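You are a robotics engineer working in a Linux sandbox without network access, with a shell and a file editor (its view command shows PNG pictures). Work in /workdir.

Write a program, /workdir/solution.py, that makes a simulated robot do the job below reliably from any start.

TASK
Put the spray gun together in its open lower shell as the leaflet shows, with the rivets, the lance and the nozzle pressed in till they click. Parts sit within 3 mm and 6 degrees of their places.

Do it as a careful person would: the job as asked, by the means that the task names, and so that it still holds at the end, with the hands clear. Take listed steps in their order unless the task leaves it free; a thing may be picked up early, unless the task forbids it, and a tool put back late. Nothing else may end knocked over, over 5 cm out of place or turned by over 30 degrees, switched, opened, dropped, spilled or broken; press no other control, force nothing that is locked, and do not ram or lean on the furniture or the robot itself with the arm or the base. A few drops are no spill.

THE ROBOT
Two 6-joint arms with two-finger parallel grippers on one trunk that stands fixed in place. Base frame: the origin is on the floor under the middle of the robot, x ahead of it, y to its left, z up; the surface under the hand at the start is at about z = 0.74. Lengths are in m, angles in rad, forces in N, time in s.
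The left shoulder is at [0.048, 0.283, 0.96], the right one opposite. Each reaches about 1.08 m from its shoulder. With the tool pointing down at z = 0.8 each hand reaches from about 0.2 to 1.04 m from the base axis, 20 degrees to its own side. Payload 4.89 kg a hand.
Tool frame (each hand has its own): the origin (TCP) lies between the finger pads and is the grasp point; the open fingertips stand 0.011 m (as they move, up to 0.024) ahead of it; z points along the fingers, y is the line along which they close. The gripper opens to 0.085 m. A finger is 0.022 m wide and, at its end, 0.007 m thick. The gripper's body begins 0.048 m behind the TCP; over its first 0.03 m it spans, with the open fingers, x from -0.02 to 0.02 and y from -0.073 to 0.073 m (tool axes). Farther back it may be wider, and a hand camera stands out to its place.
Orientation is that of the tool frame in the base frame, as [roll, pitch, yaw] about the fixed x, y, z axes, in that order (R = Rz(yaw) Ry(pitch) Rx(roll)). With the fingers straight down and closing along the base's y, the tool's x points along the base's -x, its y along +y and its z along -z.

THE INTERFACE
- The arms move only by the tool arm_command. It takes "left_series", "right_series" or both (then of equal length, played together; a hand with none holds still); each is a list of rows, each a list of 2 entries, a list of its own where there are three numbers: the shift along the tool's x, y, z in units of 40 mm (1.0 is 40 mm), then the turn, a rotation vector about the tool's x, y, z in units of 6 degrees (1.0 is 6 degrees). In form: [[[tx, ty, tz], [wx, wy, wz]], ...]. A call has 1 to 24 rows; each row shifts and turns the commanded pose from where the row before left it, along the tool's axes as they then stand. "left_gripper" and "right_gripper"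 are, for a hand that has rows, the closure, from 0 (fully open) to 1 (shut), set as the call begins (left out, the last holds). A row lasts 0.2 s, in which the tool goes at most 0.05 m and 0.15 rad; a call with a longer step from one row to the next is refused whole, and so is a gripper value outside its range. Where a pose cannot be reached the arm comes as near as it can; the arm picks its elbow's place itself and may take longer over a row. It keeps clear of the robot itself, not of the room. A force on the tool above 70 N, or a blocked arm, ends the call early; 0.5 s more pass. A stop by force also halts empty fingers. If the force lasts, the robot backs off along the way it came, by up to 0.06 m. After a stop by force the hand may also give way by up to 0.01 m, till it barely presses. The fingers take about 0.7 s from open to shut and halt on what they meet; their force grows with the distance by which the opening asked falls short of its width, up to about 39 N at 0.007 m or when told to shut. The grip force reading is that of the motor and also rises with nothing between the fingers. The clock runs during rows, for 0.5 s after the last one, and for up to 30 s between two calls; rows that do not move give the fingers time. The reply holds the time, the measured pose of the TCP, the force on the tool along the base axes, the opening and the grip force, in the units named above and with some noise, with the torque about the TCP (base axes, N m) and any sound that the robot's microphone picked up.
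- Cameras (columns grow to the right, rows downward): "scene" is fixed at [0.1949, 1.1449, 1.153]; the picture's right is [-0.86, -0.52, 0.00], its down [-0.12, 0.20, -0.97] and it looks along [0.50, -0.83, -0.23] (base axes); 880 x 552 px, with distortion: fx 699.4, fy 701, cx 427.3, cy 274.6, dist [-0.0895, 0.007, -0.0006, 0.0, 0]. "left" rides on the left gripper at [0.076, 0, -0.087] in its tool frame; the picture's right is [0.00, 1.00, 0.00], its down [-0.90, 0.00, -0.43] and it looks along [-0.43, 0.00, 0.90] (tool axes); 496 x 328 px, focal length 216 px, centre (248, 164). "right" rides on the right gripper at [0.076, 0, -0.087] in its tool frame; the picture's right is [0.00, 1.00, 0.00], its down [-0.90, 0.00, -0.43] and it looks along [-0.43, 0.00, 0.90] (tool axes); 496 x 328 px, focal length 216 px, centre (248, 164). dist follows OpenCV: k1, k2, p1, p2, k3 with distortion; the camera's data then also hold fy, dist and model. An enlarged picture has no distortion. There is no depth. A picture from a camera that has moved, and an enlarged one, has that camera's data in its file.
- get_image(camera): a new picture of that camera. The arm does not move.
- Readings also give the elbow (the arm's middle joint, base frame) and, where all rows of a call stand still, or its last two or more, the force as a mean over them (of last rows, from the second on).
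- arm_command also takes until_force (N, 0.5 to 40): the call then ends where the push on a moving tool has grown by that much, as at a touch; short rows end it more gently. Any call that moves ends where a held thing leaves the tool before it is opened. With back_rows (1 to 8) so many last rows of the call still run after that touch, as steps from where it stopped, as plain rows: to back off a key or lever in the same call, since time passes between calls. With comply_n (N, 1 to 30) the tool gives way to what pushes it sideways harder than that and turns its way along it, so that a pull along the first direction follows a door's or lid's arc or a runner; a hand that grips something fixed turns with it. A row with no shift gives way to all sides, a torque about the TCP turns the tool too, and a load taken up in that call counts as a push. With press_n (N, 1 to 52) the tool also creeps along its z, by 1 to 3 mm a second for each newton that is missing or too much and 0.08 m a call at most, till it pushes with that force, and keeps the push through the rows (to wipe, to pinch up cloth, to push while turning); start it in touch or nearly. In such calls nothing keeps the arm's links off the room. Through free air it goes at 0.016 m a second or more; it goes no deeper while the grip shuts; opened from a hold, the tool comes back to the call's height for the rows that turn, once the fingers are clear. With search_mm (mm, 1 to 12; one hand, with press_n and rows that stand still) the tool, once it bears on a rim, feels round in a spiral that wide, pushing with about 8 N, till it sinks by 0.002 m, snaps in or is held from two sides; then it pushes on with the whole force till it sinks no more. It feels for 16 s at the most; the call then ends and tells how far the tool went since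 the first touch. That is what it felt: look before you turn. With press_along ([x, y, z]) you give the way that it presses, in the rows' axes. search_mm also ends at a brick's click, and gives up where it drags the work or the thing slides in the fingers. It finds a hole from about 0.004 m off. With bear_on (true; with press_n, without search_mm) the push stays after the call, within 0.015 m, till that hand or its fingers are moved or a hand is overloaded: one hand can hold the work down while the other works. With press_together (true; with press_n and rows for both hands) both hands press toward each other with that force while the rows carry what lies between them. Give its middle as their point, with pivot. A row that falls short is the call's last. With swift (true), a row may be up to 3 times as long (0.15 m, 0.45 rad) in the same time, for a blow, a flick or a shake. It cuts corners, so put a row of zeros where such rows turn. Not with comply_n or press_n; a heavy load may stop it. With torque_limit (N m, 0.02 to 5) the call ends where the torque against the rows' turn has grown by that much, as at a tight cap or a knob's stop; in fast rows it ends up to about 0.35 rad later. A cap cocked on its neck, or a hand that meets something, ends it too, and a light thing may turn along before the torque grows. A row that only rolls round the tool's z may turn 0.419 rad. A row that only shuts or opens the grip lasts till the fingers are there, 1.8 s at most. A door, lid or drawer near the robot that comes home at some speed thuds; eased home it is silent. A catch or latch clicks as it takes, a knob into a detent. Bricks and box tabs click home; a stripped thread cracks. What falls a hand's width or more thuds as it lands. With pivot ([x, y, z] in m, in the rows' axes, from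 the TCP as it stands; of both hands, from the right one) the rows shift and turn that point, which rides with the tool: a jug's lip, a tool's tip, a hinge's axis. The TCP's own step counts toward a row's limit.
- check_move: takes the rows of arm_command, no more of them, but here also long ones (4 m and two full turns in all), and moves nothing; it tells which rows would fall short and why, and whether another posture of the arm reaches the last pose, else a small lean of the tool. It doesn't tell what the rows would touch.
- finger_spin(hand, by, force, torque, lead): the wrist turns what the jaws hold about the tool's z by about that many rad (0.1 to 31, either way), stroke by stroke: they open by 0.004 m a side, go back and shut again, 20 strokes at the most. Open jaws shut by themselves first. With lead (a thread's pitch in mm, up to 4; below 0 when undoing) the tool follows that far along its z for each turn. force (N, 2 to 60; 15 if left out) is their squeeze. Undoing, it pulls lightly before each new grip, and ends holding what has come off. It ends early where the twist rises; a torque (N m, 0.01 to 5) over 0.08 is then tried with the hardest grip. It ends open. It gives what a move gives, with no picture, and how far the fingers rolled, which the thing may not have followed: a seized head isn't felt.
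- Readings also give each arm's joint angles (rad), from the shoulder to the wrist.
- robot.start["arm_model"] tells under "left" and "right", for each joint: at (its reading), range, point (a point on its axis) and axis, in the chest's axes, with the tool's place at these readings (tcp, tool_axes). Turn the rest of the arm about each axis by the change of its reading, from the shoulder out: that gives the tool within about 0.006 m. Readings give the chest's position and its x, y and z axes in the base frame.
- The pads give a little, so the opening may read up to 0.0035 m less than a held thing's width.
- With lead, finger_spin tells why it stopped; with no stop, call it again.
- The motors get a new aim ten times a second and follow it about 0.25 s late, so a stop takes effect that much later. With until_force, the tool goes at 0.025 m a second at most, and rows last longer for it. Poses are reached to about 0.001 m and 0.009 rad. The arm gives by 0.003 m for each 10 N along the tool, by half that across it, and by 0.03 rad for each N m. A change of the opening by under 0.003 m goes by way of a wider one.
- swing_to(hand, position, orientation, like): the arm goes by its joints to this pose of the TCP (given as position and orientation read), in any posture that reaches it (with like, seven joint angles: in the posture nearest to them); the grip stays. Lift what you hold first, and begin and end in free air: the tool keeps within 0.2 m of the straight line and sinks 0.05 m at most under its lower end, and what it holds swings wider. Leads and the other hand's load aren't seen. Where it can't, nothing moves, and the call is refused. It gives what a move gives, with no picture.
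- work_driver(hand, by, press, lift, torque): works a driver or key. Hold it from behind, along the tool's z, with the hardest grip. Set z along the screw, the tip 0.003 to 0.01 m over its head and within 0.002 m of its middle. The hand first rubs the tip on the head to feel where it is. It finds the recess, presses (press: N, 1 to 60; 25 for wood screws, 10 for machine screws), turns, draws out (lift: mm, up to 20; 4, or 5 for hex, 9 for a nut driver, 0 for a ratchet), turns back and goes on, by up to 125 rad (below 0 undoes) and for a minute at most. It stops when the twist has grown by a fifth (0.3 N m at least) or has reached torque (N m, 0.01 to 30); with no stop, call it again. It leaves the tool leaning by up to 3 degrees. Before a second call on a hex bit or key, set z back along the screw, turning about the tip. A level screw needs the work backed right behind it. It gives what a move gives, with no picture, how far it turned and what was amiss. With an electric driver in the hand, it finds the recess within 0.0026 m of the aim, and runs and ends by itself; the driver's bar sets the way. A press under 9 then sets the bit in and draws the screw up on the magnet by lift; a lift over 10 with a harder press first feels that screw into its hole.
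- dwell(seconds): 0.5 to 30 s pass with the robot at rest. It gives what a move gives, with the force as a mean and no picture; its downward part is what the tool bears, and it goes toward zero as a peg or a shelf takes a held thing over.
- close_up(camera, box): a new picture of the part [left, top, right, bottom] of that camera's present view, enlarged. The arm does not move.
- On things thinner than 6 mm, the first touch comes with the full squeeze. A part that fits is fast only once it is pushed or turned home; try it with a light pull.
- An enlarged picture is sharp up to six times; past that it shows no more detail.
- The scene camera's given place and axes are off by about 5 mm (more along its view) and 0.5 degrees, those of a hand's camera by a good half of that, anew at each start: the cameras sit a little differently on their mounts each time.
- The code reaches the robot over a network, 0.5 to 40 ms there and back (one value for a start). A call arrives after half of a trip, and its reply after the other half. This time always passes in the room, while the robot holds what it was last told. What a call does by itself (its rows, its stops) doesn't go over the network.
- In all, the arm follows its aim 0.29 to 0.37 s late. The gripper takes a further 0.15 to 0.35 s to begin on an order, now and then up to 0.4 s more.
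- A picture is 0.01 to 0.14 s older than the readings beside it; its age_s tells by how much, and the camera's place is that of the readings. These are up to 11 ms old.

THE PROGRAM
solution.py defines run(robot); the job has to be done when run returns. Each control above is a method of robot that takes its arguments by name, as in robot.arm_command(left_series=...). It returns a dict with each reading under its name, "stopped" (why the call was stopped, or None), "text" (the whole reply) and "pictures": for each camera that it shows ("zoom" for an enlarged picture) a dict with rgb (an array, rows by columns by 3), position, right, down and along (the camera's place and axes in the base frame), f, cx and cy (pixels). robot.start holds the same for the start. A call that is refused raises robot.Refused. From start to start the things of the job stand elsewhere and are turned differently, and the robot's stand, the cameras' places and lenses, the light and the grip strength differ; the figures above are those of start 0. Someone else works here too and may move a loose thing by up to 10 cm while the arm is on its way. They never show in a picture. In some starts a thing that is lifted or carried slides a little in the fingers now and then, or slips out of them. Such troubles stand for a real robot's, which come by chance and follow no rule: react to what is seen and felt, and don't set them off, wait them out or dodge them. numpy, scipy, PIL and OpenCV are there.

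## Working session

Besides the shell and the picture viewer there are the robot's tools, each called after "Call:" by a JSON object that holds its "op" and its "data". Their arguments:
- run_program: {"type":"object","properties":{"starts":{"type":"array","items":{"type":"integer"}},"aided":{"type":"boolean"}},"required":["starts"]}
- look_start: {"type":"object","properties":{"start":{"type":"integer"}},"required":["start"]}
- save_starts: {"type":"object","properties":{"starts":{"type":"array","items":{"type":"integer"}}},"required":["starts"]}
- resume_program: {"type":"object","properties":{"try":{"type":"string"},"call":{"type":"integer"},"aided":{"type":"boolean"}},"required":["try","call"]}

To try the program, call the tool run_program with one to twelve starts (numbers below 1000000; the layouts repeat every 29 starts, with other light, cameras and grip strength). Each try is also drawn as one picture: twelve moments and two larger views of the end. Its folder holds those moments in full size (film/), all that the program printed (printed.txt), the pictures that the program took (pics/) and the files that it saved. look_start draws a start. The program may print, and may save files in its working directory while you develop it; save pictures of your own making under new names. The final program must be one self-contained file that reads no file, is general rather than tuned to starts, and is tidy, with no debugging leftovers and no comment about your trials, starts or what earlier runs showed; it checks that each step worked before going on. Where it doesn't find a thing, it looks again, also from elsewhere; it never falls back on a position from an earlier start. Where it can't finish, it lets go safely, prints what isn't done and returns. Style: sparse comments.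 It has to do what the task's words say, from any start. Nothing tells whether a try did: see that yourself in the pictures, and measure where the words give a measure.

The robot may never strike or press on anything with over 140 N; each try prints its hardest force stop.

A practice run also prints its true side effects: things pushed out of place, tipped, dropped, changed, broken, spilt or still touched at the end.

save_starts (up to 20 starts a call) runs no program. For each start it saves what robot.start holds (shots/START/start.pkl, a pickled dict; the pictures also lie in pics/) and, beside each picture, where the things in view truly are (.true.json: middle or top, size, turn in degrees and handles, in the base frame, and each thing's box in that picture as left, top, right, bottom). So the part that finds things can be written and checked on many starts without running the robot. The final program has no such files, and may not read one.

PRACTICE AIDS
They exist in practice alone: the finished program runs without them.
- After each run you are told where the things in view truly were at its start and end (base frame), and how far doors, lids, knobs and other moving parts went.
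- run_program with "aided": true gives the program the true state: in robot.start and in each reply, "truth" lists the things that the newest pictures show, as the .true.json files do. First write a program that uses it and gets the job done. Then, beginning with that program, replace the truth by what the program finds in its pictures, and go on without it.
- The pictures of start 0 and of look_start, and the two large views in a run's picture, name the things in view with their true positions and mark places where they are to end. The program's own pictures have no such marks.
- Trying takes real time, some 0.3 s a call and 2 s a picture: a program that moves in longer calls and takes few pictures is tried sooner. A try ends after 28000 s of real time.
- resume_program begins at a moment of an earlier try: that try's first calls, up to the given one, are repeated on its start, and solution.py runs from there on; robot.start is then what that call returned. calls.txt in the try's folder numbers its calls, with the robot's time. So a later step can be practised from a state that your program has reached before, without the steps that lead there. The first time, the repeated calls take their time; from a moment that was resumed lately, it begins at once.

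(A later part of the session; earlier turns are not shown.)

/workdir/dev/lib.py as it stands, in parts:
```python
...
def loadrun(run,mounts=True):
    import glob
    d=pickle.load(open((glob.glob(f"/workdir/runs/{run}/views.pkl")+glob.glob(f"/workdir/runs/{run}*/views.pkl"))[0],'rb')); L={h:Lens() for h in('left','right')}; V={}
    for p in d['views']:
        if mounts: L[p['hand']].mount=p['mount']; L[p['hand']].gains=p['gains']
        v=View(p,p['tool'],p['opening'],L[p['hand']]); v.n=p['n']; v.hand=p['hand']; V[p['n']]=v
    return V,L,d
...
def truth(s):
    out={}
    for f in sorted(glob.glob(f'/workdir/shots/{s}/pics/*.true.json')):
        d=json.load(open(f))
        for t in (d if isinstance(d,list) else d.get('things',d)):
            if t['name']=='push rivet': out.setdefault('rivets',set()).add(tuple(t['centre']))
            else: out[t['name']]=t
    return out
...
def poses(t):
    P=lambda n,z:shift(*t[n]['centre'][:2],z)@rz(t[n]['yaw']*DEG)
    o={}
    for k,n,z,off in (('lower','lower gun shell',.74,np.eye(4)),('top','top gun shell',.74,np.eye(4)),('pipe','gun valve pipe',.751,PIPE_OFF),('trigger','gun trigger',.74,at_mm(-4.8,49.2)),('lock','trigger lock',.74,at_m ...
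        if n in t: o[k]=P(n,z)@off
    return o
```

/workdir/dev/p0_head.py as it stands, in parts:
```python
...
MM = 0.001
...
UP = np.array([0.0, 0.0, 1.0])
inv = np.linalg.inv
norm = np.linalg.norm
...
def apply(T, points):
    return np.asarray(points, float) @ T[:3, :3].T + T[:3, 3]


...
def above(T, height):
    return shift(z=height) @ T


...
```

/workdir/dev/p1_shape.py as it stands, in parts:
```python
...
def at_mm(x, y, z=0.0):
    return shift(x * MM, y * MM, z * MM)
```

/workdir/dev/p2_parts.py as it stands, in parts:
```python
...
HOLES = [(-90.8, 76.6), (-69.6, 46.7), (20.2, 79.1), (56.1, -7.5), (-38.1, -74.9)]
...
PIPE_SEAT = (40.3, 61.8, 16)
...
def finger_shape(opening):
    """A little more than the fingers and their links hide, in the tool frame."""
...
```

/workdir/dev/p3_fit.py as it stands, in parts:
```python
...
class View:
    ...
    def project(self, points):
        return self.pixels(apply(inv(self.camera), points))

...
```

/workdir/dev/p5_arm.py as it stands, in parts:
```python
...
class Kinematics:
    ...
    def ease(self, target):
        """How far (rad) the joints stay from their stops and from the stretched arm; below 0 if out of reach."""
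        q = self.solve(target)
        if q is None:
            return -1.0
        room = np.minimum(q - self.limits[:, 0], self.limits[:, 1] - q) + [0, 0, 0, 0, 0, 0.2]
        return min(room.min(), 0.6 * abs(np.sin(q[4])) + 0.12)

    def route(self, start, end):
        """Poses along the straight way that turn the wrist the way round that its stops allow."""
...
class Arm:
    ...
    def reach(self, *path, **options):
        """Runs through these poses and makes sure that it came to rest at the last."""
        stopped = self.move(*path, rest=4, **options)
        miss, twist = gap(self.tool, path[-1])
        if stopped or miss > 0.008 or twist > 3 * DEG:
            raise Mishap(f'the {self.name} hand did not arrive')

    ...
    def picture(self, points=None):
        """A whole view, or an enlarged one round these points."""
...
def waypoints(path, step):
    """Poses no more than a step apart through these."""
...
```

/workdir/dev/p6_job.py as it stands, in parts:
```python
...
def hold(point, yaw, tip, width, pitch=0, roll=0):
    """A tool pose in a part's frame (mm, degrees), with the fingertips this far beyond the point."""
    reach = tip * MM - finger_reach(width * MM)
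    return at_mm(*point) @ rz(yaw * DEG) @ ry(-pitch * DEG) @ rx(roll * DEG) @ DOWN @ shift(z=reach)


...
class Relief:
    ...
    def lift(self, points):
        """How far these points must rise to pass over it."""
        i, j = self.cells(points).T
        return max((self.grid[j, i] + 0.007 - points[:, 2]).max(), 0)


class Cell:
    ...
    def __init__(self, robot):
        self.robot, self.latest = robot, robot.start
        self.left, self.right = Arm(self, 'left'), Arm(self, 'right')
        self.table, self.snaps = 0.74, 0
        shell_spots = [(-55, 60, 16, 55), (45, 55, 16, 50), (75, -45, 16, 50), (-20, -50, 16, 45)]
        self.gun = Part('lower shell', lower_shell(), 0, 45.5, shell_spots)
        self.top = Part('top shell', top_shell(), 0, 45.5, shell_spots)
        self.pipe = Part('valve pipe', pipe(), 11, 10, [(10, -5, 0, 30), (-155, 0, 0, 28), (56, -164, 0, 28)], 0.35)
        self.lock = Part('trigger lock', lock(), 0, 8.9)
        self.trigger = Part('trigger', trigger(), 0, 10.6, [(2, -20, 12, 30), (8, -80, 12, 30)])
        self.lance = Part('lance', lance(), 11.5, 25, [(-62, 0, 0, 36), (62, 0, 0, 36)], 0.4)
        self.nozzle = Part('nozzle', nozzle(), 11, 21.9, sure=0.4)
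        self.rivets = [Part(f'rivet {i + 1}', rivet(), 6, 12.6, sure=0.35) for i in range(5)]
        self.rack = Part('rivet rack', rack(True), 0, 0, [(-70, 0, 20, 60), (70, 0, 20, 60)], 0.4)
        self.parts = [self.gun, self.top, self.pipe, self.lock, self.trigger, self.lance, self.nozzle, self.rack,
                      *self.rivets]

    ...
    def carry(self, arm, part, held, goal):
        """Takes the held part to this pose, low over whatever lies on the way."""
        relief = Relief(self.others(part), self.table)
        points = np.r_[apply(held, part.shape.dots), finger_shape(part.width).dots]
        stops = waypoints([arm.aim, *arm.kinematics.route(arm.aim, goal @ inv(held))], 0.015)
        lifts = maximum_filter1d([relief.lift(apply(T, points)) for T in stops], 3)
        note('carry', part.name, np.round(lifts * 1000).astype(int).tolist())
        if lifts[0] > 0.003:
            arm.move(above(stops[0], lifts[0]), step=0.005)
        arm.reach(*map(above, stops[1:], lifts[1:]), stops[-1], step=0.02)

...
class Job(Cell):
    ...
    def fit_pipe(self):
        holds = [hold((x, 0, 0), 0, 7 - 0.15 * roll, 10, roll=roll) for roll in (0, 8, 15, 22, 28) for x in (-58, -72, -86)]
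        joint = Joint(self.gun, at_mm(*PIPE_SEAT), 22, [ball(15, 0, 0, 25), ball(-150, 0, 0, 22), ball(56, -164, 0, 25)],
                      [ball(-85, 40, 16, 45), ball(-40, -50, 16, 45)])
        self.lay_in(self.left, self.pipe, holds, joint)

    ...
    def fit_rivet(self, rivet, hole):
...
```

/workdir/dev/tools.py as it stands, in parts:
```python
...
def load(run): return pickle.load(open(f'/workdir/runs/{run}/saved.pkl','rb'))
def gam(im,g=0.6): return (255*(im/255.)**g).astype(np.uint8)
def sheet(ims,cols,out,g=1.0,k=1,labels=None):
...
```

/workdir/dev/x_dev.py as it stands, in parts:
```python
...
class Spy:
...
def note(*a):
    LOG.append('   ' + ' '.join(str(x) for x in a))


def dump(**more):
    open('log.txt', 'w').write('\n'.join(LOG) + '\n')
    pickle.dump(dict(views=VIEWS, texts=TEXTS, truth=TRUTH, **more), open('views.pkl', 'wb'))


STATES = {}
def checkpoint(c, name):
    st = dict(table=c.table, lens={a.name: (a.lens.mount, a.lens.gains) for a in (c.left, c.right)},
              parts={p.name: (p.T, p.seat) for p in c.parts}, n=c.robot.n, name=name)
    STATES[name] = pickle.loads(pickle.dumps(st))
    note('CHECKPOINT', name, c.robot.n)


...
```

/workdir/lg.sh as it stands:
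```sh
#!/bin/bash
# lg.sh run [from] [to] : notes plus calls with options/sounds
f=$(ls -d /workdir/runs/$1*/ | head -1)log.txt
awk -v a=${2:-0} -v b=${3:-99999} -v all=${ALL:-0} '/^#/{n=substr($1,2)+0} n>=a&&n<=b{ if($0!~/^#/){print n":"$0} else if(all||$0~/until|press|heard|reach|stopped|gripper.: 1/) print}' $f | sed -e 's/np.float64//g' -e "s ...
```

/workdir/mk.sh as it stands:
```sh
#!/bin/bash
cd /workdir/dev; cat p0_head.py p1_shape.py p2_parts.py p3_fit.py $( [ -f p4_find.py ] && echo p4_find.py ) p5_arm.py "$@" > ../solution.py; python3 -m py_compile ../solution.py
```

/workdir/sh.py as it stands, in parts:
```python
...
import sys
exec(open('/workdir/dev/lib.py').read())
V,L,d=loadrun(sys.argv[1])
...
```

```bash
cd /workdir && python3 - <<'E'
p='dev/p6_job.py'; s=open(p).read()
s=s.replace("""        points = np.r_[apply(held, part.shape.dots), finger_shape(part.width).dots]
        stops = waypoints([arm.aim, *arm.kinematics.route(arm.aim, goal @ inv(held))], 0.015)
        lifts = maximum_filter1d([relief.lift(apply(T, points)) for T in stops], 3)
""","""        points = np.r_[apply(held, part.shape.dots), finger_shape(part.width).dots]
        sag = np.outer(0.11 * norm(points, axis=1), UP)
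        stops = waypoints([arm.aim, *arm.kinematics.route(arm.aim, goal @ inv(held))], 0.015)
        lifts = maximum_filter1d([relief.lift(apply(T, points) - sag) for T in stops], 3)
""")
s=s.replace("for roll in (0, 8, 15, 22, 28) for x in (-58, -72, -86)]","for x in (-58, -72, -86) for roll in (0, 8, 15, 22, 28)]")
open(p,'w').write(s)
E
cat > dev/e9.py <<'E'


import traceback


def aftermath(c, arm):
    try:
        if arm.load is None:
            arm.reach(above(arm.aim, 0.1), opening=0.085)
            arm.picture()
            note('AFTER', [(t['name'], t.get('centre'), t.get('size'), t.get('yaw')) for t in c.robot.get_image(camera=arm.name).get('truth', []) if 'lead' not in t['name'] and 'plug' not in t['name']])
    except Exception as e:
        note('aftermath', e)


def run(robot):
    c = Job(Spy(robot))
    steps = [(n, getattr(c, n)) for n in ('survey', 'fit_pipe', 'fit_lock', 'fit_trigger', 'fit_top', 'turn_gun')]
    steps += [(f'rivet{i}', lambda i=i, k=k: c.fit_rivet(c.rivets[i], HOLES[k])) for i, k in enumerate((3, 2, 4, 0, 1))]
    steps += [(n, getattr(c, n)) for n in ('fit_lance', 'fit_nozzle', 'finish')]
    for name, step in steps:
        try:
            step()
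            checkpoint(c, name)
        except Exception as e:
            print('trouble', name, repr(e)[:80])
            note('TROUBLE', name, traceback.format_exc() if not isinstance(e, (Trouble, Mishap)) else e)
            aftermath(c, c.left if name in ('fit_pipe', 'fit_lock', 'fit_trigger') else c.right)
            checkpoint(c, 'end_' + name)
            if not name.startswith('rivet') or c.right.load is not None:
                break
    dump(states=STATES)
E
./mk.sh p6_job.py x_dev.py e9.py
```

```text
(no output)
```

Call:
{"op": "run_program", "data": {"starts": [23,2,5,7,9,11], "aided": true}}

```text
start 23: the program ran to its end; ended at 697 s after 478 calls; force stops 0; side effects: none; picture: runs/022_start23/film.png
truly, at the start (base frame, m): lower gun shell middle [0.844, 0.035, 0.754], turned -77.0 degrees; gun valve pipe middle [0.854, 0.325, 0.751], turned 119.0 degrees; gun trigger middle [0.699, 0.279, 0.75], turned -124.0 degrees; trigger lock middle [0.663, 0.406, 0.75], turned -102.0 degrees; top gun shell middle [0.729, -0.256, 0.748], turned -86.0 degrees; push rivet middle [0.93, -0.137, 0.76], turned 180.0 degrees; push rivet middle [0.93, -0.173, 0.76], turned 180.0 degrees; push rivet middle [0.93, -0.209, 0.76], turned 180.0 degrees; push rivet middle [0.93, -0.245, 0.76], turned 180.0 degrees; push rivet middle [0.93, -0.281, 0.76], turned 180.0 degrees; short lance middle [0.655, 0.089, 0.751], turned 30.0 degrees; lance nozzle middle [0.93, -0.338, 0.773], turned -167.0 degrees; black lead middle [0.693, -0.436, 0.743]; black plug middle [0.78, -0.415, 0.746], turned -90.0 degrees; black plug middle [0.78, -0.457, 0.746], turned -90.0 degrees; red lead middle [0.697, -0.53, 0.743]
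truly, at the end (base frame, m): lower gun shell middle [0.751, 0.05, 0.754], turned 90.0 degrees; gun valve pipe middle [0.774, 0.036, 0.756], turned -34.0 degrees; gun trigger middle [0.753, 0.06, 0.754], turned 90.0 degrees; trigger lock middle [0.815, 0.105, 0.755], turned 90.0 degrees; top gun shell middle [0.751, 0.05, 0.764], turned 90.0 degrees; push rivet middle [0.759, 0.106, 0.762], turned 161.0 degrees; push rivet middle [0.672, 0.071, 0.762], turned 180.0 degrees; push rivet middle [0.825, 0.011, 0.762], turned 180.0 degrees; push rivet middle [0.673, -0.04, 0.762], turned 178.0 degrees; push rivet middle [0.703, -0.019, 0.762], turned -154.0 degrees; short lance middle [0.688, -0.167, 0.756], turned -165.0 degrees; lance nozzle middle [0.688, -0.264, 0.755], turned 160.0 degrees; black lead middle [0.693, -0.436, 0.743]; black plug middle [0.78, -0.415, 0.746], turned -90.0 degrees; red lead middle [0.697, -0.53, 0.743]; black plug middle [0.78, -0.457, 0.746], turned -90.0 degrees
the valve pipe was not gripped; trying again

start 2: the program ran to its end; ended at 565 s after 394 calls; force stops 0; side effects: none; picture: runs/022_start2/film.png
truly, at the start (base frame, m): lower gun shell middle [0.822, 0.034, 0.754], turned -93.0 degrees; gun valve pipe middle [0.754, 0.344, 0.751], turned 97.0 degrees; gun trigger middle [0.818, 0.19, 0.75], turned -80.0 degrees; trigger lock middle [0.677, 0.373, 0.75], turned -88.0 degrees; top gun shell middle [0.723, -0.236, 0.748], turned -95.0 degrees; push rivet middle [0.93, -0.137, 0.76], turned 180.0 degrees; push rivet middle [0.93, -0.173, 0.76], turned 180.0 degrees; push rivet middle [0.93, -0.209, 0.76], turned 180.0 degrees; push rivet middle [0.93, -0.245, 0.76], turned 180.0 degrees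; push rivet middle [0.93, -0.281, 0.76], turned 180.0 degrees; short lance middle [0.67, 0.059, 0.751], turned 6.0 degrees; lance nozzle middle [0.93, -0.338, 0.773], turned -167.0 degrees; black lead middle [0.693, -0.436, 0.743]; black plug middle [0.78, -0.415, 0.746], turned -90.0 degrees; black plug middle [0.78, -0.457, 0.746], turned -90.0 degrees; red plug middle [0.784, -0.509, 0.746], turned -90.0 degrees
truly, at the end (base frame, m): lower gun shell middle [0.745, 0.049, 0.754], turned 89.0 degrees; gun valve pipe middle [0.768, 0.035, 0.756], turned -35.0 degrees; gun trigger middle [0.747, 0.059, 0.754], turned 90.0 degrees; trigger lock middle [0.81, 0.104, 0.755], turned 90.0 degrees; top gun shell middle [0.745, 0.049, 0.764], turned 89.0 degrees; push rivet middle [0.754, 0.105, 0.762], turned 178.0 degrees; push rivet middle [0.666, 0.071, 0.762], turned 177.0 degrees; push rivet middle [0.93, -0.209, 0.76], turned 180.0 degrees; push rivet middle [0.93, -0.245, 0.76], turned 180.0 degrees; push rivet middle [0.93, -0.281, 0.76], turned 180.0 degrees; short lance middle [0.679, -0.167, 0.756], turned -49.0 degrees; lance nozzle middle [0.678, -0.264, 0.755], turned 145.0 degrees; black lead middle [0.693, -0.436, 0.743]; black plug middle [0.78, -0.415, 0.746], turned -90.0 degrees; red lead middle [0.697, -0.53, 0.743]; black plug middle [0.78, -0.457, 0.746], turned -90.0 degrees
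the rivet 3 is not where it was; trying again
trouble rivet2 StopIteration()
the rivet 4 is not where it was; trying again
trouble rivet3 StopIteration()
the rivet 5 is not where it was; trying again
trouble rivet4 StopIteration()

start 5: the program ran to its end; ended at 84 s after 76 calls; force stops 0; side effects: gn valve is still touched; picture: runs/022_start5/film.png
truly, at the start (base frame, m): lower gun shell middle [0.878, 0.014, 0.754], turned -96.0 degrees; gun valve pipe middle [0.837, 0.303, 0.751], turned 126.0 degrees; gun trigger middle [0.725, 0.221, 0.75], turned -66.0 degrees; trigger lock middle [0.685, 0.395, 0.75], turned -83.0 degrees; top gun shell middle [0.746, -0.269, 0.748], turned -98.0 degrees; push rivet middle [0.93, -0.137, 0.76], turned 180.0 degrees; push rivet middle [0.93, -0.173, 0.76], turned 180.0 degrees; push rivet middle [0.93, -0.209, 0.76], turned 180.0 degrees; push rivet middle [0.93, -0.245, 0.76], turned 180.0 degrees; push rivet middle [0.93, -0.281, 0.76], turned 180.0 degrees; short lance middle [0.722, 0.03, 0.751], turned 17.0 degrees; lance nozzle middle [0.93, -0.338, 0.773], turned -167.0 degrees; black lead middle [0.693, -0.436, 0.743]; black plug middle [0.78, -0.415, 0.746], turned -90.0 degrees; black plug middle [0.78, -0.457, 0.746], turned -90.0 degrees; red lead middle [0.697, -0.53, 0.743]
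truly, at the end (base frame, m): lower gun shell middle [0.886, -0.021, 0.754], turned -74.0 degrees; gun valve pipe middle [0.857, 0.027, 0.776], turned -101.0 degrees; gun trigger middle [0.725, 0.221, 0.75], turned -66.0 degrees; trigger lock middle [0.685, 0.395, 0.75], turned -83.0 degrees; top gun shell middle [0.746, -0.269, 0.748], turned -98.0 degrees; push rivet middle [0.93, -0.137, 0.76], turned 180.0 degrees; push rivet middle [0.93, -0.173, 0.76], turned 180.0 degrees; push rivet middle [0.93, -0.209, 0.76], turned 180.0 degrees; push rivet middle [0.93, -0.245, 0.76], turned 180.0 degrees; push rivet middle [0.93, -0.281, 0.76], turned 180.0 degrees; short lance middle [0.722, 0.03, 0.751], turned 17.0 degrees; lance nozzle middle [0.93, -0.338, 0.773], turned -167.0 degrees; spray gun leaflet middle [1.119, 0.168, 0.873], turned -89.0 degrees; black lead middle [0.693, -0.436, 0.743]; black plug middle [0.78, -0.415, 0.746], turned -90.0 degrees; red lead middle [0.697, -0.53, 0.743]
the left hand lost what it held; trying again
the gun is not where it was; trying again
trouble fit_pipe Trouble('the gun is not where it was')

start 7: the program ran to its end; ended at 66 s after 64 calls; force stops 0; side effects: gn valve is still touched; picture: runs/022_start7/film.png
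truly, at the start (base frame, m): lower gun shell middle [0.838, 0.026, 0.754], turned -85.0 degrees; gun valve pipe middle [0.786, 0.331, 0.751], turned 86.0 degrees; gun trigger middle [0.702, 0.197, 0.75], turned -60.0 degrees; trigger lock middle [0.704, 0.338, 0.75], turned -77.0 degrees; top gun shell middle [0.774, -0.234, 0.748], turned -82.0 degrees; push rivet middle [0.93, -0.137, 0.76], turned 180.0 degrees; push rivet middle [0.93, -0.173, 0.76], turned 180.0 degrees; push rivet middle [0.93, -0.209, 0.76], turned 180.0 degrees; push rivet middle [0.93, -0.245, 0.76], turned 180.0 degrees; push rivet middle [0.93, -0.281, 0.76], turned 180.0 degrees; short lance middle [0.685, 0.033, 0.751], turned 3.0 degrees; lance nozzle middle [0.93, -0.338, 0.773], turned -167.0 degrees; black lead middle [0.693, -0.436, 0.743]; black plug middle [0.78, -0.415, 0.746], turned -90.0 degrees; black plug middle [0.78, -0.457, 0.746], turned -90.0 degrees; red lead middle [0.697, -0.53, 0.743]
truly, at the end (base frame, m): lower gun shell middle [0.865, -0.008, 0.754], turned -72.0 degrees; gun valve pipe middle [0.815, 0.037, 0.773], turned -119.0 degrees; gun trigger middle [0.766, -0.012, 0.75], turned -7.0 degrees; trigger lock middle [0.704, 0.338, 0.75], turned -77.0 degrees; top gun shell middle [0.778, -0.244, 0.748], turned -87.0 degrees; push rivet middle [0.93, -0.137, 0.76], turned 180.0 degrees; push rivet middle [0.93, -0.173, 0.76], turned 180.0 degrees; push rivet middle [0.93, -0.209, 0.76], turned 180.0 degrees; push rivet middle [0.93, -0.245, 0.76], turned 180.0 degrees; push rivet middle [0.93, -0.281, 0.76], turned 180.0 degrees; short lance middle [0.696, -0.097, 0.751], turned -84.0 degrees; lance nozzle middle [0.93, -0.338, 0.773], turned -167.0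 degrees; spray gun leaflet middle [1.068, -0.04, 0.873], turned -89.0 degrees; black lead middle [0.693, -0.436, 0.743]; black plug middle [0.78, -0.415, 0.746], turned -90.0 degrees; red lead middle [0.697, -0.53, 0.743]
the gun is not where it was; trying again
trouble fit_pipe Trouble('the gun is not where it was')

start 9: the program ran to its end; ended at 118 s after 108 calls; force stops 0; side effects: gn valve is still touched; picture: runs/022_start9/film.png
truly, at the start (base frame, m): lower gun shell middle [0.839, 0.044, 0.754], turned -93.0 degrees; gun valve pipe middle [0.723, 0.306, 0.751], turned 106.0 degrees; gun trigger middle [0.668, 0.299, 0.75], turned -72.0 degrees; trigger lock middle [0.829, 0.366, 0.75], turned -77.0 degrees; top gun shell middle [0.734, -0.224, 0.748], turned -112.0 degrees; push rivet middle [0.93, -0.137, 0.76], turned 180.0 degrees; push rivet middle [0.93, -0.173, 0.76], turned 180.0 degrees; push rivet middle [0.93, -0.209, 0.76], turned 180.0 degrees; push rivet middle [0.93, -0.245, 0.76], turned 180.0 degrees; push rivet middle [0.93, -0.281, 0.76], turned 180.0 degrees; short lance middle [0.634, 0.068, 0.751], turned 8.0 degrees; lance nozzle middle [0.93, -0.338, 0.773], turned -167.0 degrees; black lead middle [0.693, -0.436, 0.743]; black plug middle [0.78, -0.415, 0.746], turned -90.0 degrees; black plug middle [0.78, -0.457, 0.746], turned -90.0 degrees
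truly, at the end (base frame, m): lower gun shell middle [0.842, 0.019, 0.754], turned -80.0 degrees; gun valve pipe middle [0.814, 0.058, 0.791], turned 29.0 degrees; gun trigger middle [0.668, 0.299, 0.75], turned -72.0 degrees; trigger lock middle [0.829, 0.366, 0.75], turned -77.0 degrees; top gun shell middle [0.734, -0.224, 0.748], turned -112.0 degrees; push rivet middle [0.93, -0.137, 0.76], turned 180.0 degrees; push rivet middle [0.93, -0.173, 0.76], turned 180.0 degrees; push rivet middle [0.93, -0.209, 0.76], turned 180.0 degrees; push rivet middle [0.93, -0.245, 0.76], turned 180.0 degrees; push rivet middle [0.93, -0.281, 0.76], turned 180.0 degrees; short lance middle [0.593, 0.01, 0.751], turned -142.0 degrees; lance nozzle middle [0.93, -0.338, 0.773], turned -167.0 degrees; spray gun leaflet middle [1.12, 0.17, 0.873], turned -76.0 degrees; black lead middle [0.693, -0.436, 0.743]; black plug middle [0.78, -0.415, 0.746], turned -90.0 degrees; red lead middle [0.697, -0.53, 0.743]
the left hand lost what it held; trying again
the valve pipe is not where it was; trying again
the valve pipe was not gripped; trying again
the valve pipe is not seen in the hand; trying again
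trouble fit_pipe Trouble('the valve pipe is not seen in the hand')

start 11: the program ran to its end; ended at 90 s after 85 calls; force stops 0; side effects: none; picture: runs/022_start11/film.png
truly, at the start (base frame, m): lower gun shell middle [0.864, 0.039, 0.754], turned -92.0 degrees; gun valve pipe middle [0.747, 0.341, 0.751], turned 114.0 degrees; gun trigger middle [0.677, 0.258, 0.75], turned -68.0 degrees; trigger lock middle [0.779, 0.341, 0.75], turned -59.0 degrees; top gun shell middle [0.751, -0.249, 0.748], turned -77.0 degrees; push rivet middle [0.93, -0.137, 0.76], turned 180.0 degrees; push rivet middle [0.93, -0.173, 0.76], turned 180.0 degrees; push rivet middle [0.93, -0.209, 0.76], turned 180.0 degrees; push rivet middle [0.93, -0.245, 0.76], turned 180.0 degrees; push rivet middle [0.93, -0.281, 0.76], turned 180.0 degrees; short lance middle [0.692, 0.058, 0.751], turned 15.0 degrees; lance nozzle middle [0.93, -0.338, 0.773], turned -167.0 degrees; black lead middle [0.693, -0.436, 0.743]; black plug middle [0.78, -0.415, 0.746], turned -90.0 degrees; black plug middle [0.78, -0.457, 0.746], turned -90.0 degrees; red lead middle [0.697, -0.53, 0.743]
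truly, at the end (base frame, m): lower gun shell middle [0.861, 0.039, 0.754], turned -92.0 degrees; gun valve pipe middle [0.838, 0.053, 0.756], turned 156.0 degrees; gun trigger middle [0.677, 0.258, 0.75], turned -68.0 degrees; trigger lock middle [0.779, 0.341, 0.75], turned -59.0 degrees; top gun shell middle [0.751, -0.249, 0.748], turned -77.0 degrees; push rivet middle [0.93, -0.137, 0.76], turned 180.0 degrees; push rivet middle [0.93, -0.173, 0.76], turned 180.0 degrees; push rivet middle [0.93, -0.209, 0.76], turned 180.0 degrees; push rivet middle [0.93, -0.245, 0.76], turned 180.0 degrees; push rivet middle [0.93, -0.281, 0.76], turned 180.0 degrees; short lance middle [0.692, 0.058, 0.751], turned 15.0 degrees; lance nozzle middle [0.93, -0.338, 0.773], turned -167.0 degrees; spray gun leaflet middle [1.099, 0.068, 0.873], turned -87.0 degrees; black lead middle [0.693, -0.436, 0.743]; black plug middle [0.78, -0.415, 0.746], turned -90.0 degrees; red lead middle [0.697, -0.53, 0.743]
trouble fit_pipe Trouble('the valve pipe is not in its seat')
```

```bash
cd /workdir; for s in 5 7 11; do echo == $s; ALL=1 W=175 ./lg.sh 022_start$s | awk '/CHECKPOINT survey/{f=1} f' | grep -v "spot\|AFTER" | head -26; done
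```

```text
== 5
41:   CHECKPOINT survey 47
41:   choose valve pipe 3 [1.4 1.4 0. ]
#48 t48.4 l n13 {'left_gripper': 0.0} p[889.4, 330.3, 851.2] F[-0.2, -0.5, -0.2] M[0.02, 0.03, -0.01] w85.4 g0 
48:   measure valve pipe 0.81 [936.07 284.31 750.40 yaw -68.52 tilt -0.00 -0.00] [1.13, -0.81, 0.0, -0.0, 0.0, 0.02]
#52 t50.5 l n6 {'left_gripper': 0.7} p[902.1, 333.9, 798.3] F[-1.2, 0.2, 0.4] M[0.02, -0.02, -0.02] w26.1 g0 
#53 t53.0 l n9 {'until_force': 5} p[909.7, 337.2, 769.1] F[-0.5, -0.1, -0.8] M[-0.02, -0.02, -0.02] w26.1 g0 
#54 t55.6 l n7 {'left_gripper': 1.0} p[909.6, 337.2, 769.1] F[-0.1, 0.5, 0.7] M[0.05, -0.01, -0.02] w9.5 g23 
54:   off [-0.91, 0.25, 0.17, -0.13, -0.11, -0.02]
54:   carry valve pipe [30, 30, 28, 27, 26, 24, 23, 34, 37, 37, 37, 32, 31, 30, 28, 27, 26, 25, 24, 24, 24, 22]
#55 t57.5 l n6 {} p[910.2, 336.9, 799.1] F[-0.1, -0.1, -2.8] M[0.11, -0.02, 0.0] w9.5 g22 
#56 t59.8 l n24 {} p[918.2, 235.5, 809.6] F[-0.1, 0.5, -1.1] M[-0.08, 0.01, 0.01] w0.0 g18 stopped in row 9 (left hand): the held thing left the tool; the commanded pose is no
56:   MISHAP the left hand lost what it held
#58 t63.5 l n15 {'left_gripper': 0.0} p[800.0, 200.5, 1059.9] F[0.7, 0.7, -0.2] M[0.01, -0.01, -0.02] w85.1 g0 
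58:   choose valve pipe 3 [1.4 1.4 0. ]
#61 t67.5 l n13 {'left_gripper': 0.0} p[889.1, 298.1, 852.2] F[-0.5, -0.5, 0.6] M[0.02, 0.01, 0.01] w85.1 g0 
61:   measure valve pipe 0.84 [934.61 251.30 750.40 yaw -70.59 tilt -0.00 -0.00] [1.17, -0.49, 0.0, -0.0, 0.0, 0.01]
#65 t69.5 l n6 {'left_gripper': 0.7} p[903.0, 301.3, 798.7] F[0.1, -0.5, -0.5] M[0.03, 0.0, 0.03] w26.4 g0 
#66 t72.0 l n9 {'until_force': 5} p[910.3, 304.8, 770.2] F[0.0, 0.8, -0.2] M[-0.03, 0.01, 0.0] w26.4 g0 
#67 t74.5 l n7 {'left_gripper': 1.0} p[910.3, 304.8, 770.2] F[-0.1, -0.9, 0.1] M[-0.09, -0.01, -0.05] w9.2 g22 
67:   off [-0.53, -0.15, 1.21, 0.22, 0.09, 0.11]
67:   carry valve pipe [31, 31, 29, 28, 28, 38, 39, 39, 39, 35, 33, 31, 30, 28, 27, 26, 24, 24, 24, 23]
#68 t76.6 l n7 {} p[909.8, 304.3, 801.2] F[-1.0, 0.3, -2.1] M[0.07, -0.01, 0.04] w9.9 g22 
#69 t82.4 l n24 {} p[937.4, 26.9, 798.5] F[0.1, 0.4, 0.5] M[-0.06, -0.05, -0.03] w9.5 g22 
#70 t83.3 l n1 {} p[937.3, 26.9, 798.3] F[0.4, 1.0, 0.7] M[-0.1, -0.11, 0.04] w9.5 g22 
70:   sight valve pipe [0.36 0.03] in hand [1.32, -0.15, -0.62, 0.16, 1.44, -0.55] host [-0.27, 0.49, 0.0, 0.0, -0.0, -0.01]
70:   sight valve pipe [0.5  0.07] in hand [0.06, -0.11, -4.12, 0.11, 2.99, -0.6] host [-3.41, -4.26, -0.0, -0.0, -0.0, -3.49]
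== 7
41:   CHECKPOINT survey 47
41:   choose valve pipe 2 [0.21 0.  ]
#48 t48.7 l n18 {'left_gripper': 0.0} p[854.7, 309.6, 851.1] F[-0.9, -0.5, 1.1] M[0.03, -0.04, 0.01] w85.4 g0 
48:   measure valve pipe 0.82 [848.86 251.67 750.57 yaw -109.39 tilt -0.00 0.00] [-0.16, 0.16, 0.0, 0.0, 0.0, 0.05]
#52 t50.8 l n6 {'left_gripper': 0.7} p[863.8, 307.3, 797.5] F[0.6, -0.7, 0.2] M[0.02, 0.05, -0.01] w26.5 g0 
#53 t52.2 l n4 {} p[862.4, 308.5, 798.3] F[0.7, 0.3, -0.2] M[-0.02, 0.01, -0.01] w26.5 g0 
#54 t54.7 l n9 {'until_force': 5} p[863.9, 307.6, 769.5] F[-0.1, 0.1, -0.3] M[0.0, -0.03, 0.0] w26.5 g0 
#55 t57.1 l n7 {'left_gripper': 1.0} p[863.9, 307.5, 769.7] F[-0.4, 0.0, 0.9] M[-0.05, -0.04, -0.03] w9.8 g26 
55:   off [0.34, 1.65, 1.35, -0.12, 0.09, 0.22]
55:   carry valve pipe [37, 38, 46, 46, 46, 44, 43, 43, 43, 41, 40, 38, 37, 34, 31, 24, 22, 22, 22]
#56 t59.4 l n8 {} p[864.6, 308.7, 806.8] F[-0.5, 0.3, -1.8] M[0.01, -0.07, 0.01] w10.1 g26 
#57 t64.8 l n24 {} p[897.0, 47.9, 798.5] F[-0.7, 0.1, -2.2] M[-0.01, 0.01, 0.0] w10.1 g26 
57:   sight valve pipe [0.43 0.03] in hand [0.66, -0.05, -0.76, 0.06, 3.62, 0.05] host [-0.04, 1.13, -0.0, 0.0, 0.0, 1.09]
57:   sight valve pipe [0.47 0.04] in hand [0.81, -0.02, -3.96, 0.02, 2.13, 0.02] host [-5.44, 1.21, -0.0, 0.0, 0.0, 1.69]
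57:   relocate 0.08 [845.56 13.41 739.57 yaw -81.09 tilt 0.00 -0.00]
57:   MISHAP the gun is not where it was
57:   TROUBLE fit_pipe the gun is not where it was
57:   CHECKPOINT end_fit_pipe 64
== 11
41:   CHECKPOINT survey 47
41:   choose valve pipe 3 [1.4  0.04 0.  ]
#48 t48.3 l n15 {'left_gripper': 0.0} p[803.6, 352.2, 848.4] F[0.5, 0.0, -0.6] M[-0.04, -0.03, 0.03] w85.2 g0 
48:   measure valve pipe 0.87 [838.65 300.31 750.80 yaw -81.80 tilt -0.00 0.00] [-1.1, -0.35, -0.0, -0.0, 0.0, 0.07]
#52 t50.4 l n6 {'left_gripper': 0.7} p[815.4, 356.9, 798.6] F[-0.3, 0.0, 0.3] M[0.0, 0.04, 0.01] w25.9 g0 
#53 t51.8 l n4 {} p[818.4, 355.6, 798.7] F[0.2, 0.0, 0.2] M[-0.03, -0.02, -0.02] w25.9 g0 
#54 t54.3 l n9 {'until_force': 5} p[825.1, 354.9, 768.5] F[1.2, 0.2, -0.1] M[-0.04, 0.01, 0.02] w25.9 g0 
#55 t57.0 l n7 {'left_gripper': 1.0} p[825.2, 354.9, 768.7] F[-0.7, 1.5, 0.4] M[-0.04, -0.11, 0.04] w9.5 g26 
55:   off [2.05, 0.7, -0.54, -0.01, 0.17, -0.19]
55:   carry valve pipe [30, 30, 29, 42, 46, 46, 46, 45, 44, 42, 42, 40, 39, 36, 35, 34, 24, 24, 24, 23, 23, 23, 22]
#56 t58.8 l n6 {} p[826.7, 355.2, 799.6] F[-0.2, 0.3, -3.1] M[0.11, -0.1, -0.02] w9.5 g26 
#57 t64.3 l n24 {} p[921.4, 51.9, 807.0] F[0.4, 0.2, -2.0] M[0.1, -0.12, -0.02] w9.5 g26 
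#58 t66.0 l n5 {} p[920.4, 51.5, 794.8] F[-0.3, -0.4, -2.7] M[0.11, -0.08, 0.02] w9.5 g25 
58:   sight valve pipe [0.64 0.85] in hand [-0.07, -0.04, 0.47, 0.04, -0.08, 0.24] host [-0.71, 0.44, 0.0, -0.0, 0.0, 0.07]
58:   carry valve pipe [18, 18]
#63 t67.8 l n4 {} p[921.3, 52.7, 812.7] F[1.2, 0.0, -2.4] M[0.1, -0.1, 0.0] w9.5 g26 
#64 t69.7 l n6 {} p[921.0, 52.9, 796.0] F[0.2, 1.0, -3.0] M[0.06, -0.11, -0.02] w9.5 g26 
64:   sight valve pipe [0.64 0.85] in hand [0.09, 0.0, 0.11, -0.0, -0.0, 0.09] host [0.13, -0.25, 0.0, -0.0, 0.0, -0.01]
#69 t71.5 l n4 {} p[922.5, 53.6, 796.2] F[0.9, 0.1, -3.1] M[0.09, -0.11, 0.0] w9.5 g26 
#70 t73.0 l n4 {} p[922.2, 52.4, 796.4] F[0.5, 0.7, -2.8] M[0.1, -0.1, 0.01] w9.5 g26 
#71 t74.4 l n4 {} p[922.3, 52.4, 796.5] F[-0.3, -0.1, -2.6] M[0.09, -0.09, 0.01] w9.5 g26 
#72 t75.9 l n4 {} p[921.8, 53.8, 796.5] F[0.7, -0.1, -3.4] M[0.11, -0.04, -0.01] w9.5 g26 
#73 t77.4 l n4 {} p[921.6, 52.2, 797.2] F[-0.2, -0.5, -2.7] M[0.09, -0.1, 0.0] w9.5 g26 
#74 t78.8 l n4 {} p[922.3, 52.9, 795.9] F[-0.1, 0.1, -2.4] M[0.12, -0.14, 0.02] w9.5 g26 
#75 t81.5 l n10 {'until_force': 6} p[922.2, 52.3, 773.3] F[0.9, 0.3, 0.7] M[-0.08, -0.02, 0.0] w9.5 g26 
75:   in valve pipe -0.8 [0.61, -0.14, -0.83, 0.11, -0.32, -0.28]
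```

```bash
cd /workdir && ALL=1 W=175 ./lg.sh 022_start11 76 | head -12; ALL=1 W=175 ./lg.sh 022_start9 48 | grep -v "spot\|AFTER" | head -14;  python3 -c "
import cv2,numpy as np,glob
o=[]
for s in (5,7,9):
    f=sorted(glob.glob(f'runs/022_start{s}/film/*.png')); print([x.split('/')[-1] for x in f])
    k={5:(8,10),7:(9,11),9:(6,11)}[s]
    o.append(np.hstack([cv2.resize(cv2.imread(f[i])[110:350,80:560],None,fx=1.5,fy=1.5) for i in k]))
cv2.imwrite('pics/s1.png',np.vstack(o))
"
```

```text
#76 t83.9 l n7 {'left_gripper': 0.8} p[922.4, 52.2, 772.4] F[0.5, 0.3, 0.2] M[-0.02, 0.0, 0.0] w16.8 g0 
#77 t85.4 l n4 {} p[915.2, 53.0, 795.4] F[0.1, -0.3, 0.0] M[-0.02, 0.01, 0.02] w16.8 g0 
#78 t87.4 l n7 {'left_gripper': 0.0} p[902.6, 54.5, 845.4] F[-0.4, -1.1, 1.0] M[-0.01, 0.01, 0.0] w85.1 g0 
78:   seated valve pipe [0.45 0.75] [0.28, 0.97, -0.0, -0.01, 0.0, -1.49] 3.1
78:   TROUBLE fit_pipe the valve pipe is not in its seat
#83 t89.9 l n7 {'left_gripper': 0.0} p[902.9, 54.7, 944.1] F[-0.1, -0.4, 0.1] M[0.01, -0.03, 0.0] w85.1 g0 
83:   AFTER [('lower gun shell', [0.861, 0.039, 0.754], [0.213, 0.179, 0.028], -92.0), ('gun valve pipe', [0.838, 0.053, 0.756], [0.022, 0.195, 0.247], 156.0), ('gun trigger',
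83:   CHECKPOINT end_fit_pipe 85
#48 t47.9 l n16 {'left_gripper': 0.0} p[793.3, 313.4, 853.0] F[0.6, 0.0, -0.3] M[0.0, -0.01, 0.03] w85.1 g0 
48:   measure valve pipe 0.83 [809.21 253.51 751.59 yaw -88.93 tilt -0.00 0.00] [0.3, -0.42, 0.0, 0.0, 0.0, 0.07]
#52 t49.9 l n6 {'left_gripper': 0.7} p[801.0, 312.5, 797.9] F[-0.7, -0.7, 0.4] M[-0.01, 0.0, 0.0] w25.8 g0 
#53 t51.3 l n4 {} p[801.5, 311.0, 799.5] F[0.3, -0.2, 0.6] M[-0.03, 0.0, 0.05] w25.8 g0 
#54 t53.7 l n9 {'until_force': 5} p[805.7, 311.6, 770.1] F[-0.7, -0.6, 0.9] M[0.02, 0.03, 0.0] w25.8 g0 
#55 t56.3 l n7 {'left_gripper': 1.0} p[805.7, 311.6, 770.1] F[0.3, 0.1, -0.5] M[0.04, -0.08, 0.03] w9.6 g29 
55:   off [-0.15, -0.17, 0.46, 0.11, -0.1, -0.1]
55:   carry valve pipe [47, 49, 49, 49, 47, 45, 43, 42, 39, 23, 23, 21, 26, 26, 26, 24, 23, 23, 22]
#56 t58.9 l n10 {} p[805.7, 311.7, 817.8] F[0.6, 0.4, -2.1] M[0.03, 0.0, 0.03] w10.0 g30 
#57 t64.3 l n24 {} p[899.6, 59.4, 795.5] F[0.0, 0.3, -1.3] M[-0.02, 0.06, 0.02] w10.0 g30 
#58 t65.2 l n1 {} p[899.6, 59.4, 795.5] F[0.2, 0.2, -1.0] M[-0.03, 0.07, 0.0] w10.0 g30 
58:   sight valve pipe [0.4  0.06] in hand [0.46, -0.04, 0.47, -0.03, 3.49, -0.05] host [0.86, -1.31, -0.0, 0.0, 0.0, 0.64]
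58:   sight valve pipe [0.38 0.57] in hand [-0.11, -0.15, 3.32, 0.06, 6.3, 0.09] host [6.87, -0.04, -0.0, -0.0, -0.0, 6.52]
58:   carry valve pipe [35, 35, 28]
['00_0s.png', '01_6s.png', '02_19s.png', '03_26s.png', '04_33s.png', '05_39s.png', '06_50s.png', '07_56s.png', '08_64s.png', '09_70s.png', '10_82s.png', '11_84s.png']
['00_0s.png', '01_6s.png', '02_13s.png', '03_19s.png', '04_25s.png', '05_33s.png', '06_38s.png', '07_43s.png', '08_49s.png', '09_55s.png', '10_65s.png', '11_66s.png']
['00_0s.png', '01_10s.png', '02_16s.png', '03_27s.png', '04_38s.png', '05_50s.png', '06_56s.png', '07_70s.png', '08_86s.png', '09_100s.png', '10_107s.png', '11_118s.png']
```

View /workdir/pics/s1.png

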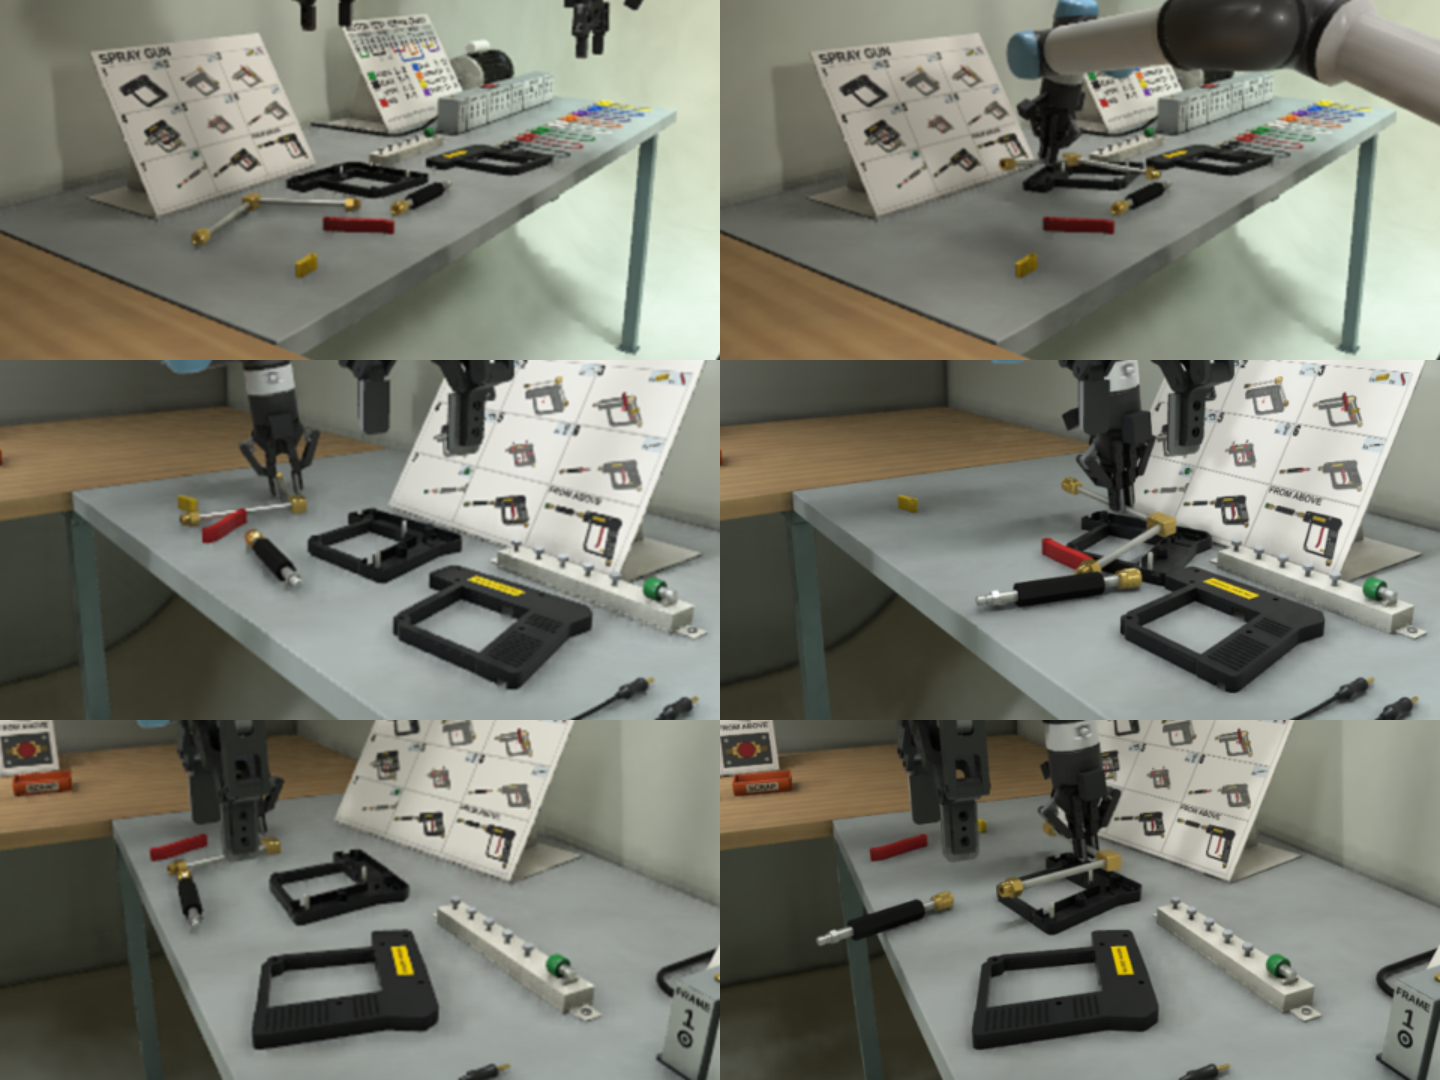

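```bash
cd /workdir && cat > /tmp/a.py <<'E'
exec(open('/workdir/dev/lib.py').read())
def rect(v,T,x0,x1,y0,y1,z,k=5):
    x,y=np.meshgrid(np.arange(x0,x1,1/k),np.arange(y1,y0,-1/k))
    px=np.float32(v.project(apply(T,np.dstack([x,y,np.full(x.shape,z)])*MM)))
    im=tl.gam(cv2.remap(v.rgb,px,None,cv2.INTER_CUBIC),0.45)
    for gx in range(int(np.ceil(x0/20))*20,x1,20): cv2.putText(im,str(gx),(int((gx-x0)*k),12),0,0.4,(255,0,255)); cv2.line(im,(int((gx-x0)*k),0),(int((gx-x0)*k),20),(255,0,255))
    for gy in range(int(np.ceil(y0/20))*20,y1,20): cv2.putText(im,str(gy),(0,int((y1-gy)*k)),0,0.4,(255,0,255)); cv2.line(im,(0,int((y1-gy)*k)),(20,int((y1-gy)*k)),(255,0,255))
    return im
V,L,d=loadrun('022_start23'); st=d['states']
T=st['survey']['parts']['lower shell'][0]@at_mm(*PIPE_SEAT)
print([ (n,V[n].hand) for n in sorted(V) if 28<n<42], st['fit_pipe']['n'])
ims=[rect(V[n],T,-160,60,-70,40,0,4) for n in (31,37,40)]
T=st['fit_pipe']['parts']['lower shell'][0]@at_mm(*PIPE_SEAT)
n=st['fit_pipe']['n']; ims.append(rect(V[n],T,-160,60,-70,40,0,4))
tl.sheet(ims,2,'s1.png',1,1,[1,2,3,4])
E
python3 /tmp/a.py; cat > /tmp/b.py <<'E'
exec(open('/workdir/dev/lib.py').read()); exec(open('/workdir/dev/p5_arm.py').read()); exec(open('/workdir/dev/p6_job.py').read())
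for s in range(29):
    st=pickle.load(open(f'/workdir/shots/{s}/start.pkl','rb')); K=Kinematics(st,'left'); P=poses(truth(s))
    g=hold((3,0,1),0,0,23)
    seat=P['lower']@at_mm(*PIPE_SEAT)
    print(s,np.round((P['pipe']@g)[:2,3],2),'%.2f'%K.ease(above(P['pipe']@g,0.04)),np.round((seat@g)[:2,3],2),'%.2f'%K.ease(above(seat@g,0.04)),end=' | ' if s%2==0 else '\n')
E
python3 /tmp/b.py
```

```text
[(30, 'left'), (31, 'left'), (33, 'left'), (34, 'left'), (36, 'left'), (37, 'left'), (39, 'left'), (40, 'left')] 86
0 [0.89 0.29] 0.72 [ 0.91 -0.03] -1.00 | 1 [0.85 0.25] 0.72 [ 0.87 -0.04] -1.00
2 [0.83 0.28] 0.72 [ 0.88 -0.01] -1.00 | 3 [0.9  0.24] 0.72 [ 0.96 -0.04] -1.00
4 [0.93 0.32] 0.64 [ 0.88 -0.02] -1.00 | 5 [0.94 0.28] 0.54 [ 0.93 -0.04] -1.00
6 [0.86 0.22] 0.72 [ 0.94 -0.02] -1.00 | 7 [0.85 0.25] 0.72 [ 0.9  -0.01] -1.00
8 [0.9  0.21] 0.72 [ 0.91 -0.03] -1.00 | 9 [0.81 0.25] 0.72 [ 0.9 -0. ] -1.00
10 [0.89 0.28] 0.72 [ 0.92 -0.01] -1.00 | 11 [0.84 0.3 ] 0.72 [ 0.92 -0.01] -1.00
12 [0.89 0.3 ] 0.72 [ 0.91 -0.01] -1.00 | 13 [0.84 0.26] 0.72 [ 0.9  -0.01] -1.00
14 [0.81 0.23] 0.72 [ 0.96 -0.01] -1.00 | 15 [0.86 0.27] 0.72 [ 0.93 -0.03] -1.00
16 [0.81 0.29] 0.72 [0.93 0.01] -1.00 | 17 [0.83 0.27] 0.72 [ 0.9  -0.02] -1.00
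18 [0.88 0.25] 0.72 [ 0.87 -0.02] 0.18 | 19 [0.86 0.21] 0.72 [ 0.9  -0.03] -1.00
20 [0.86 0.23] 0.72 [ 0.89 -0.02] -1.00 | 21 [0.93 0.3 ] 0.62 [ 0.9  -0.01] -1.00
22 [0.84 0.21] 0.72 [ 0.9  -0.03] -1.00 | 23 [0.95 0.29] 0.43 [0.91 0.01] -1.00
24 [0.9 0.3] 0.72 [ 0.87 -0.04] -1.00 | 25 [0.91 0.28] 0.71 [ 0.93 -0.01] -1.00
26 [0.88 0.28] 0.72 [0.9 0. ] -1.00 | 27 [0.89 0.23] 0.72 [ 0.92 -0.01] -1.00
28 [0.85 0.28] 0.72 [0.93 0.03] -1.00 | 
```

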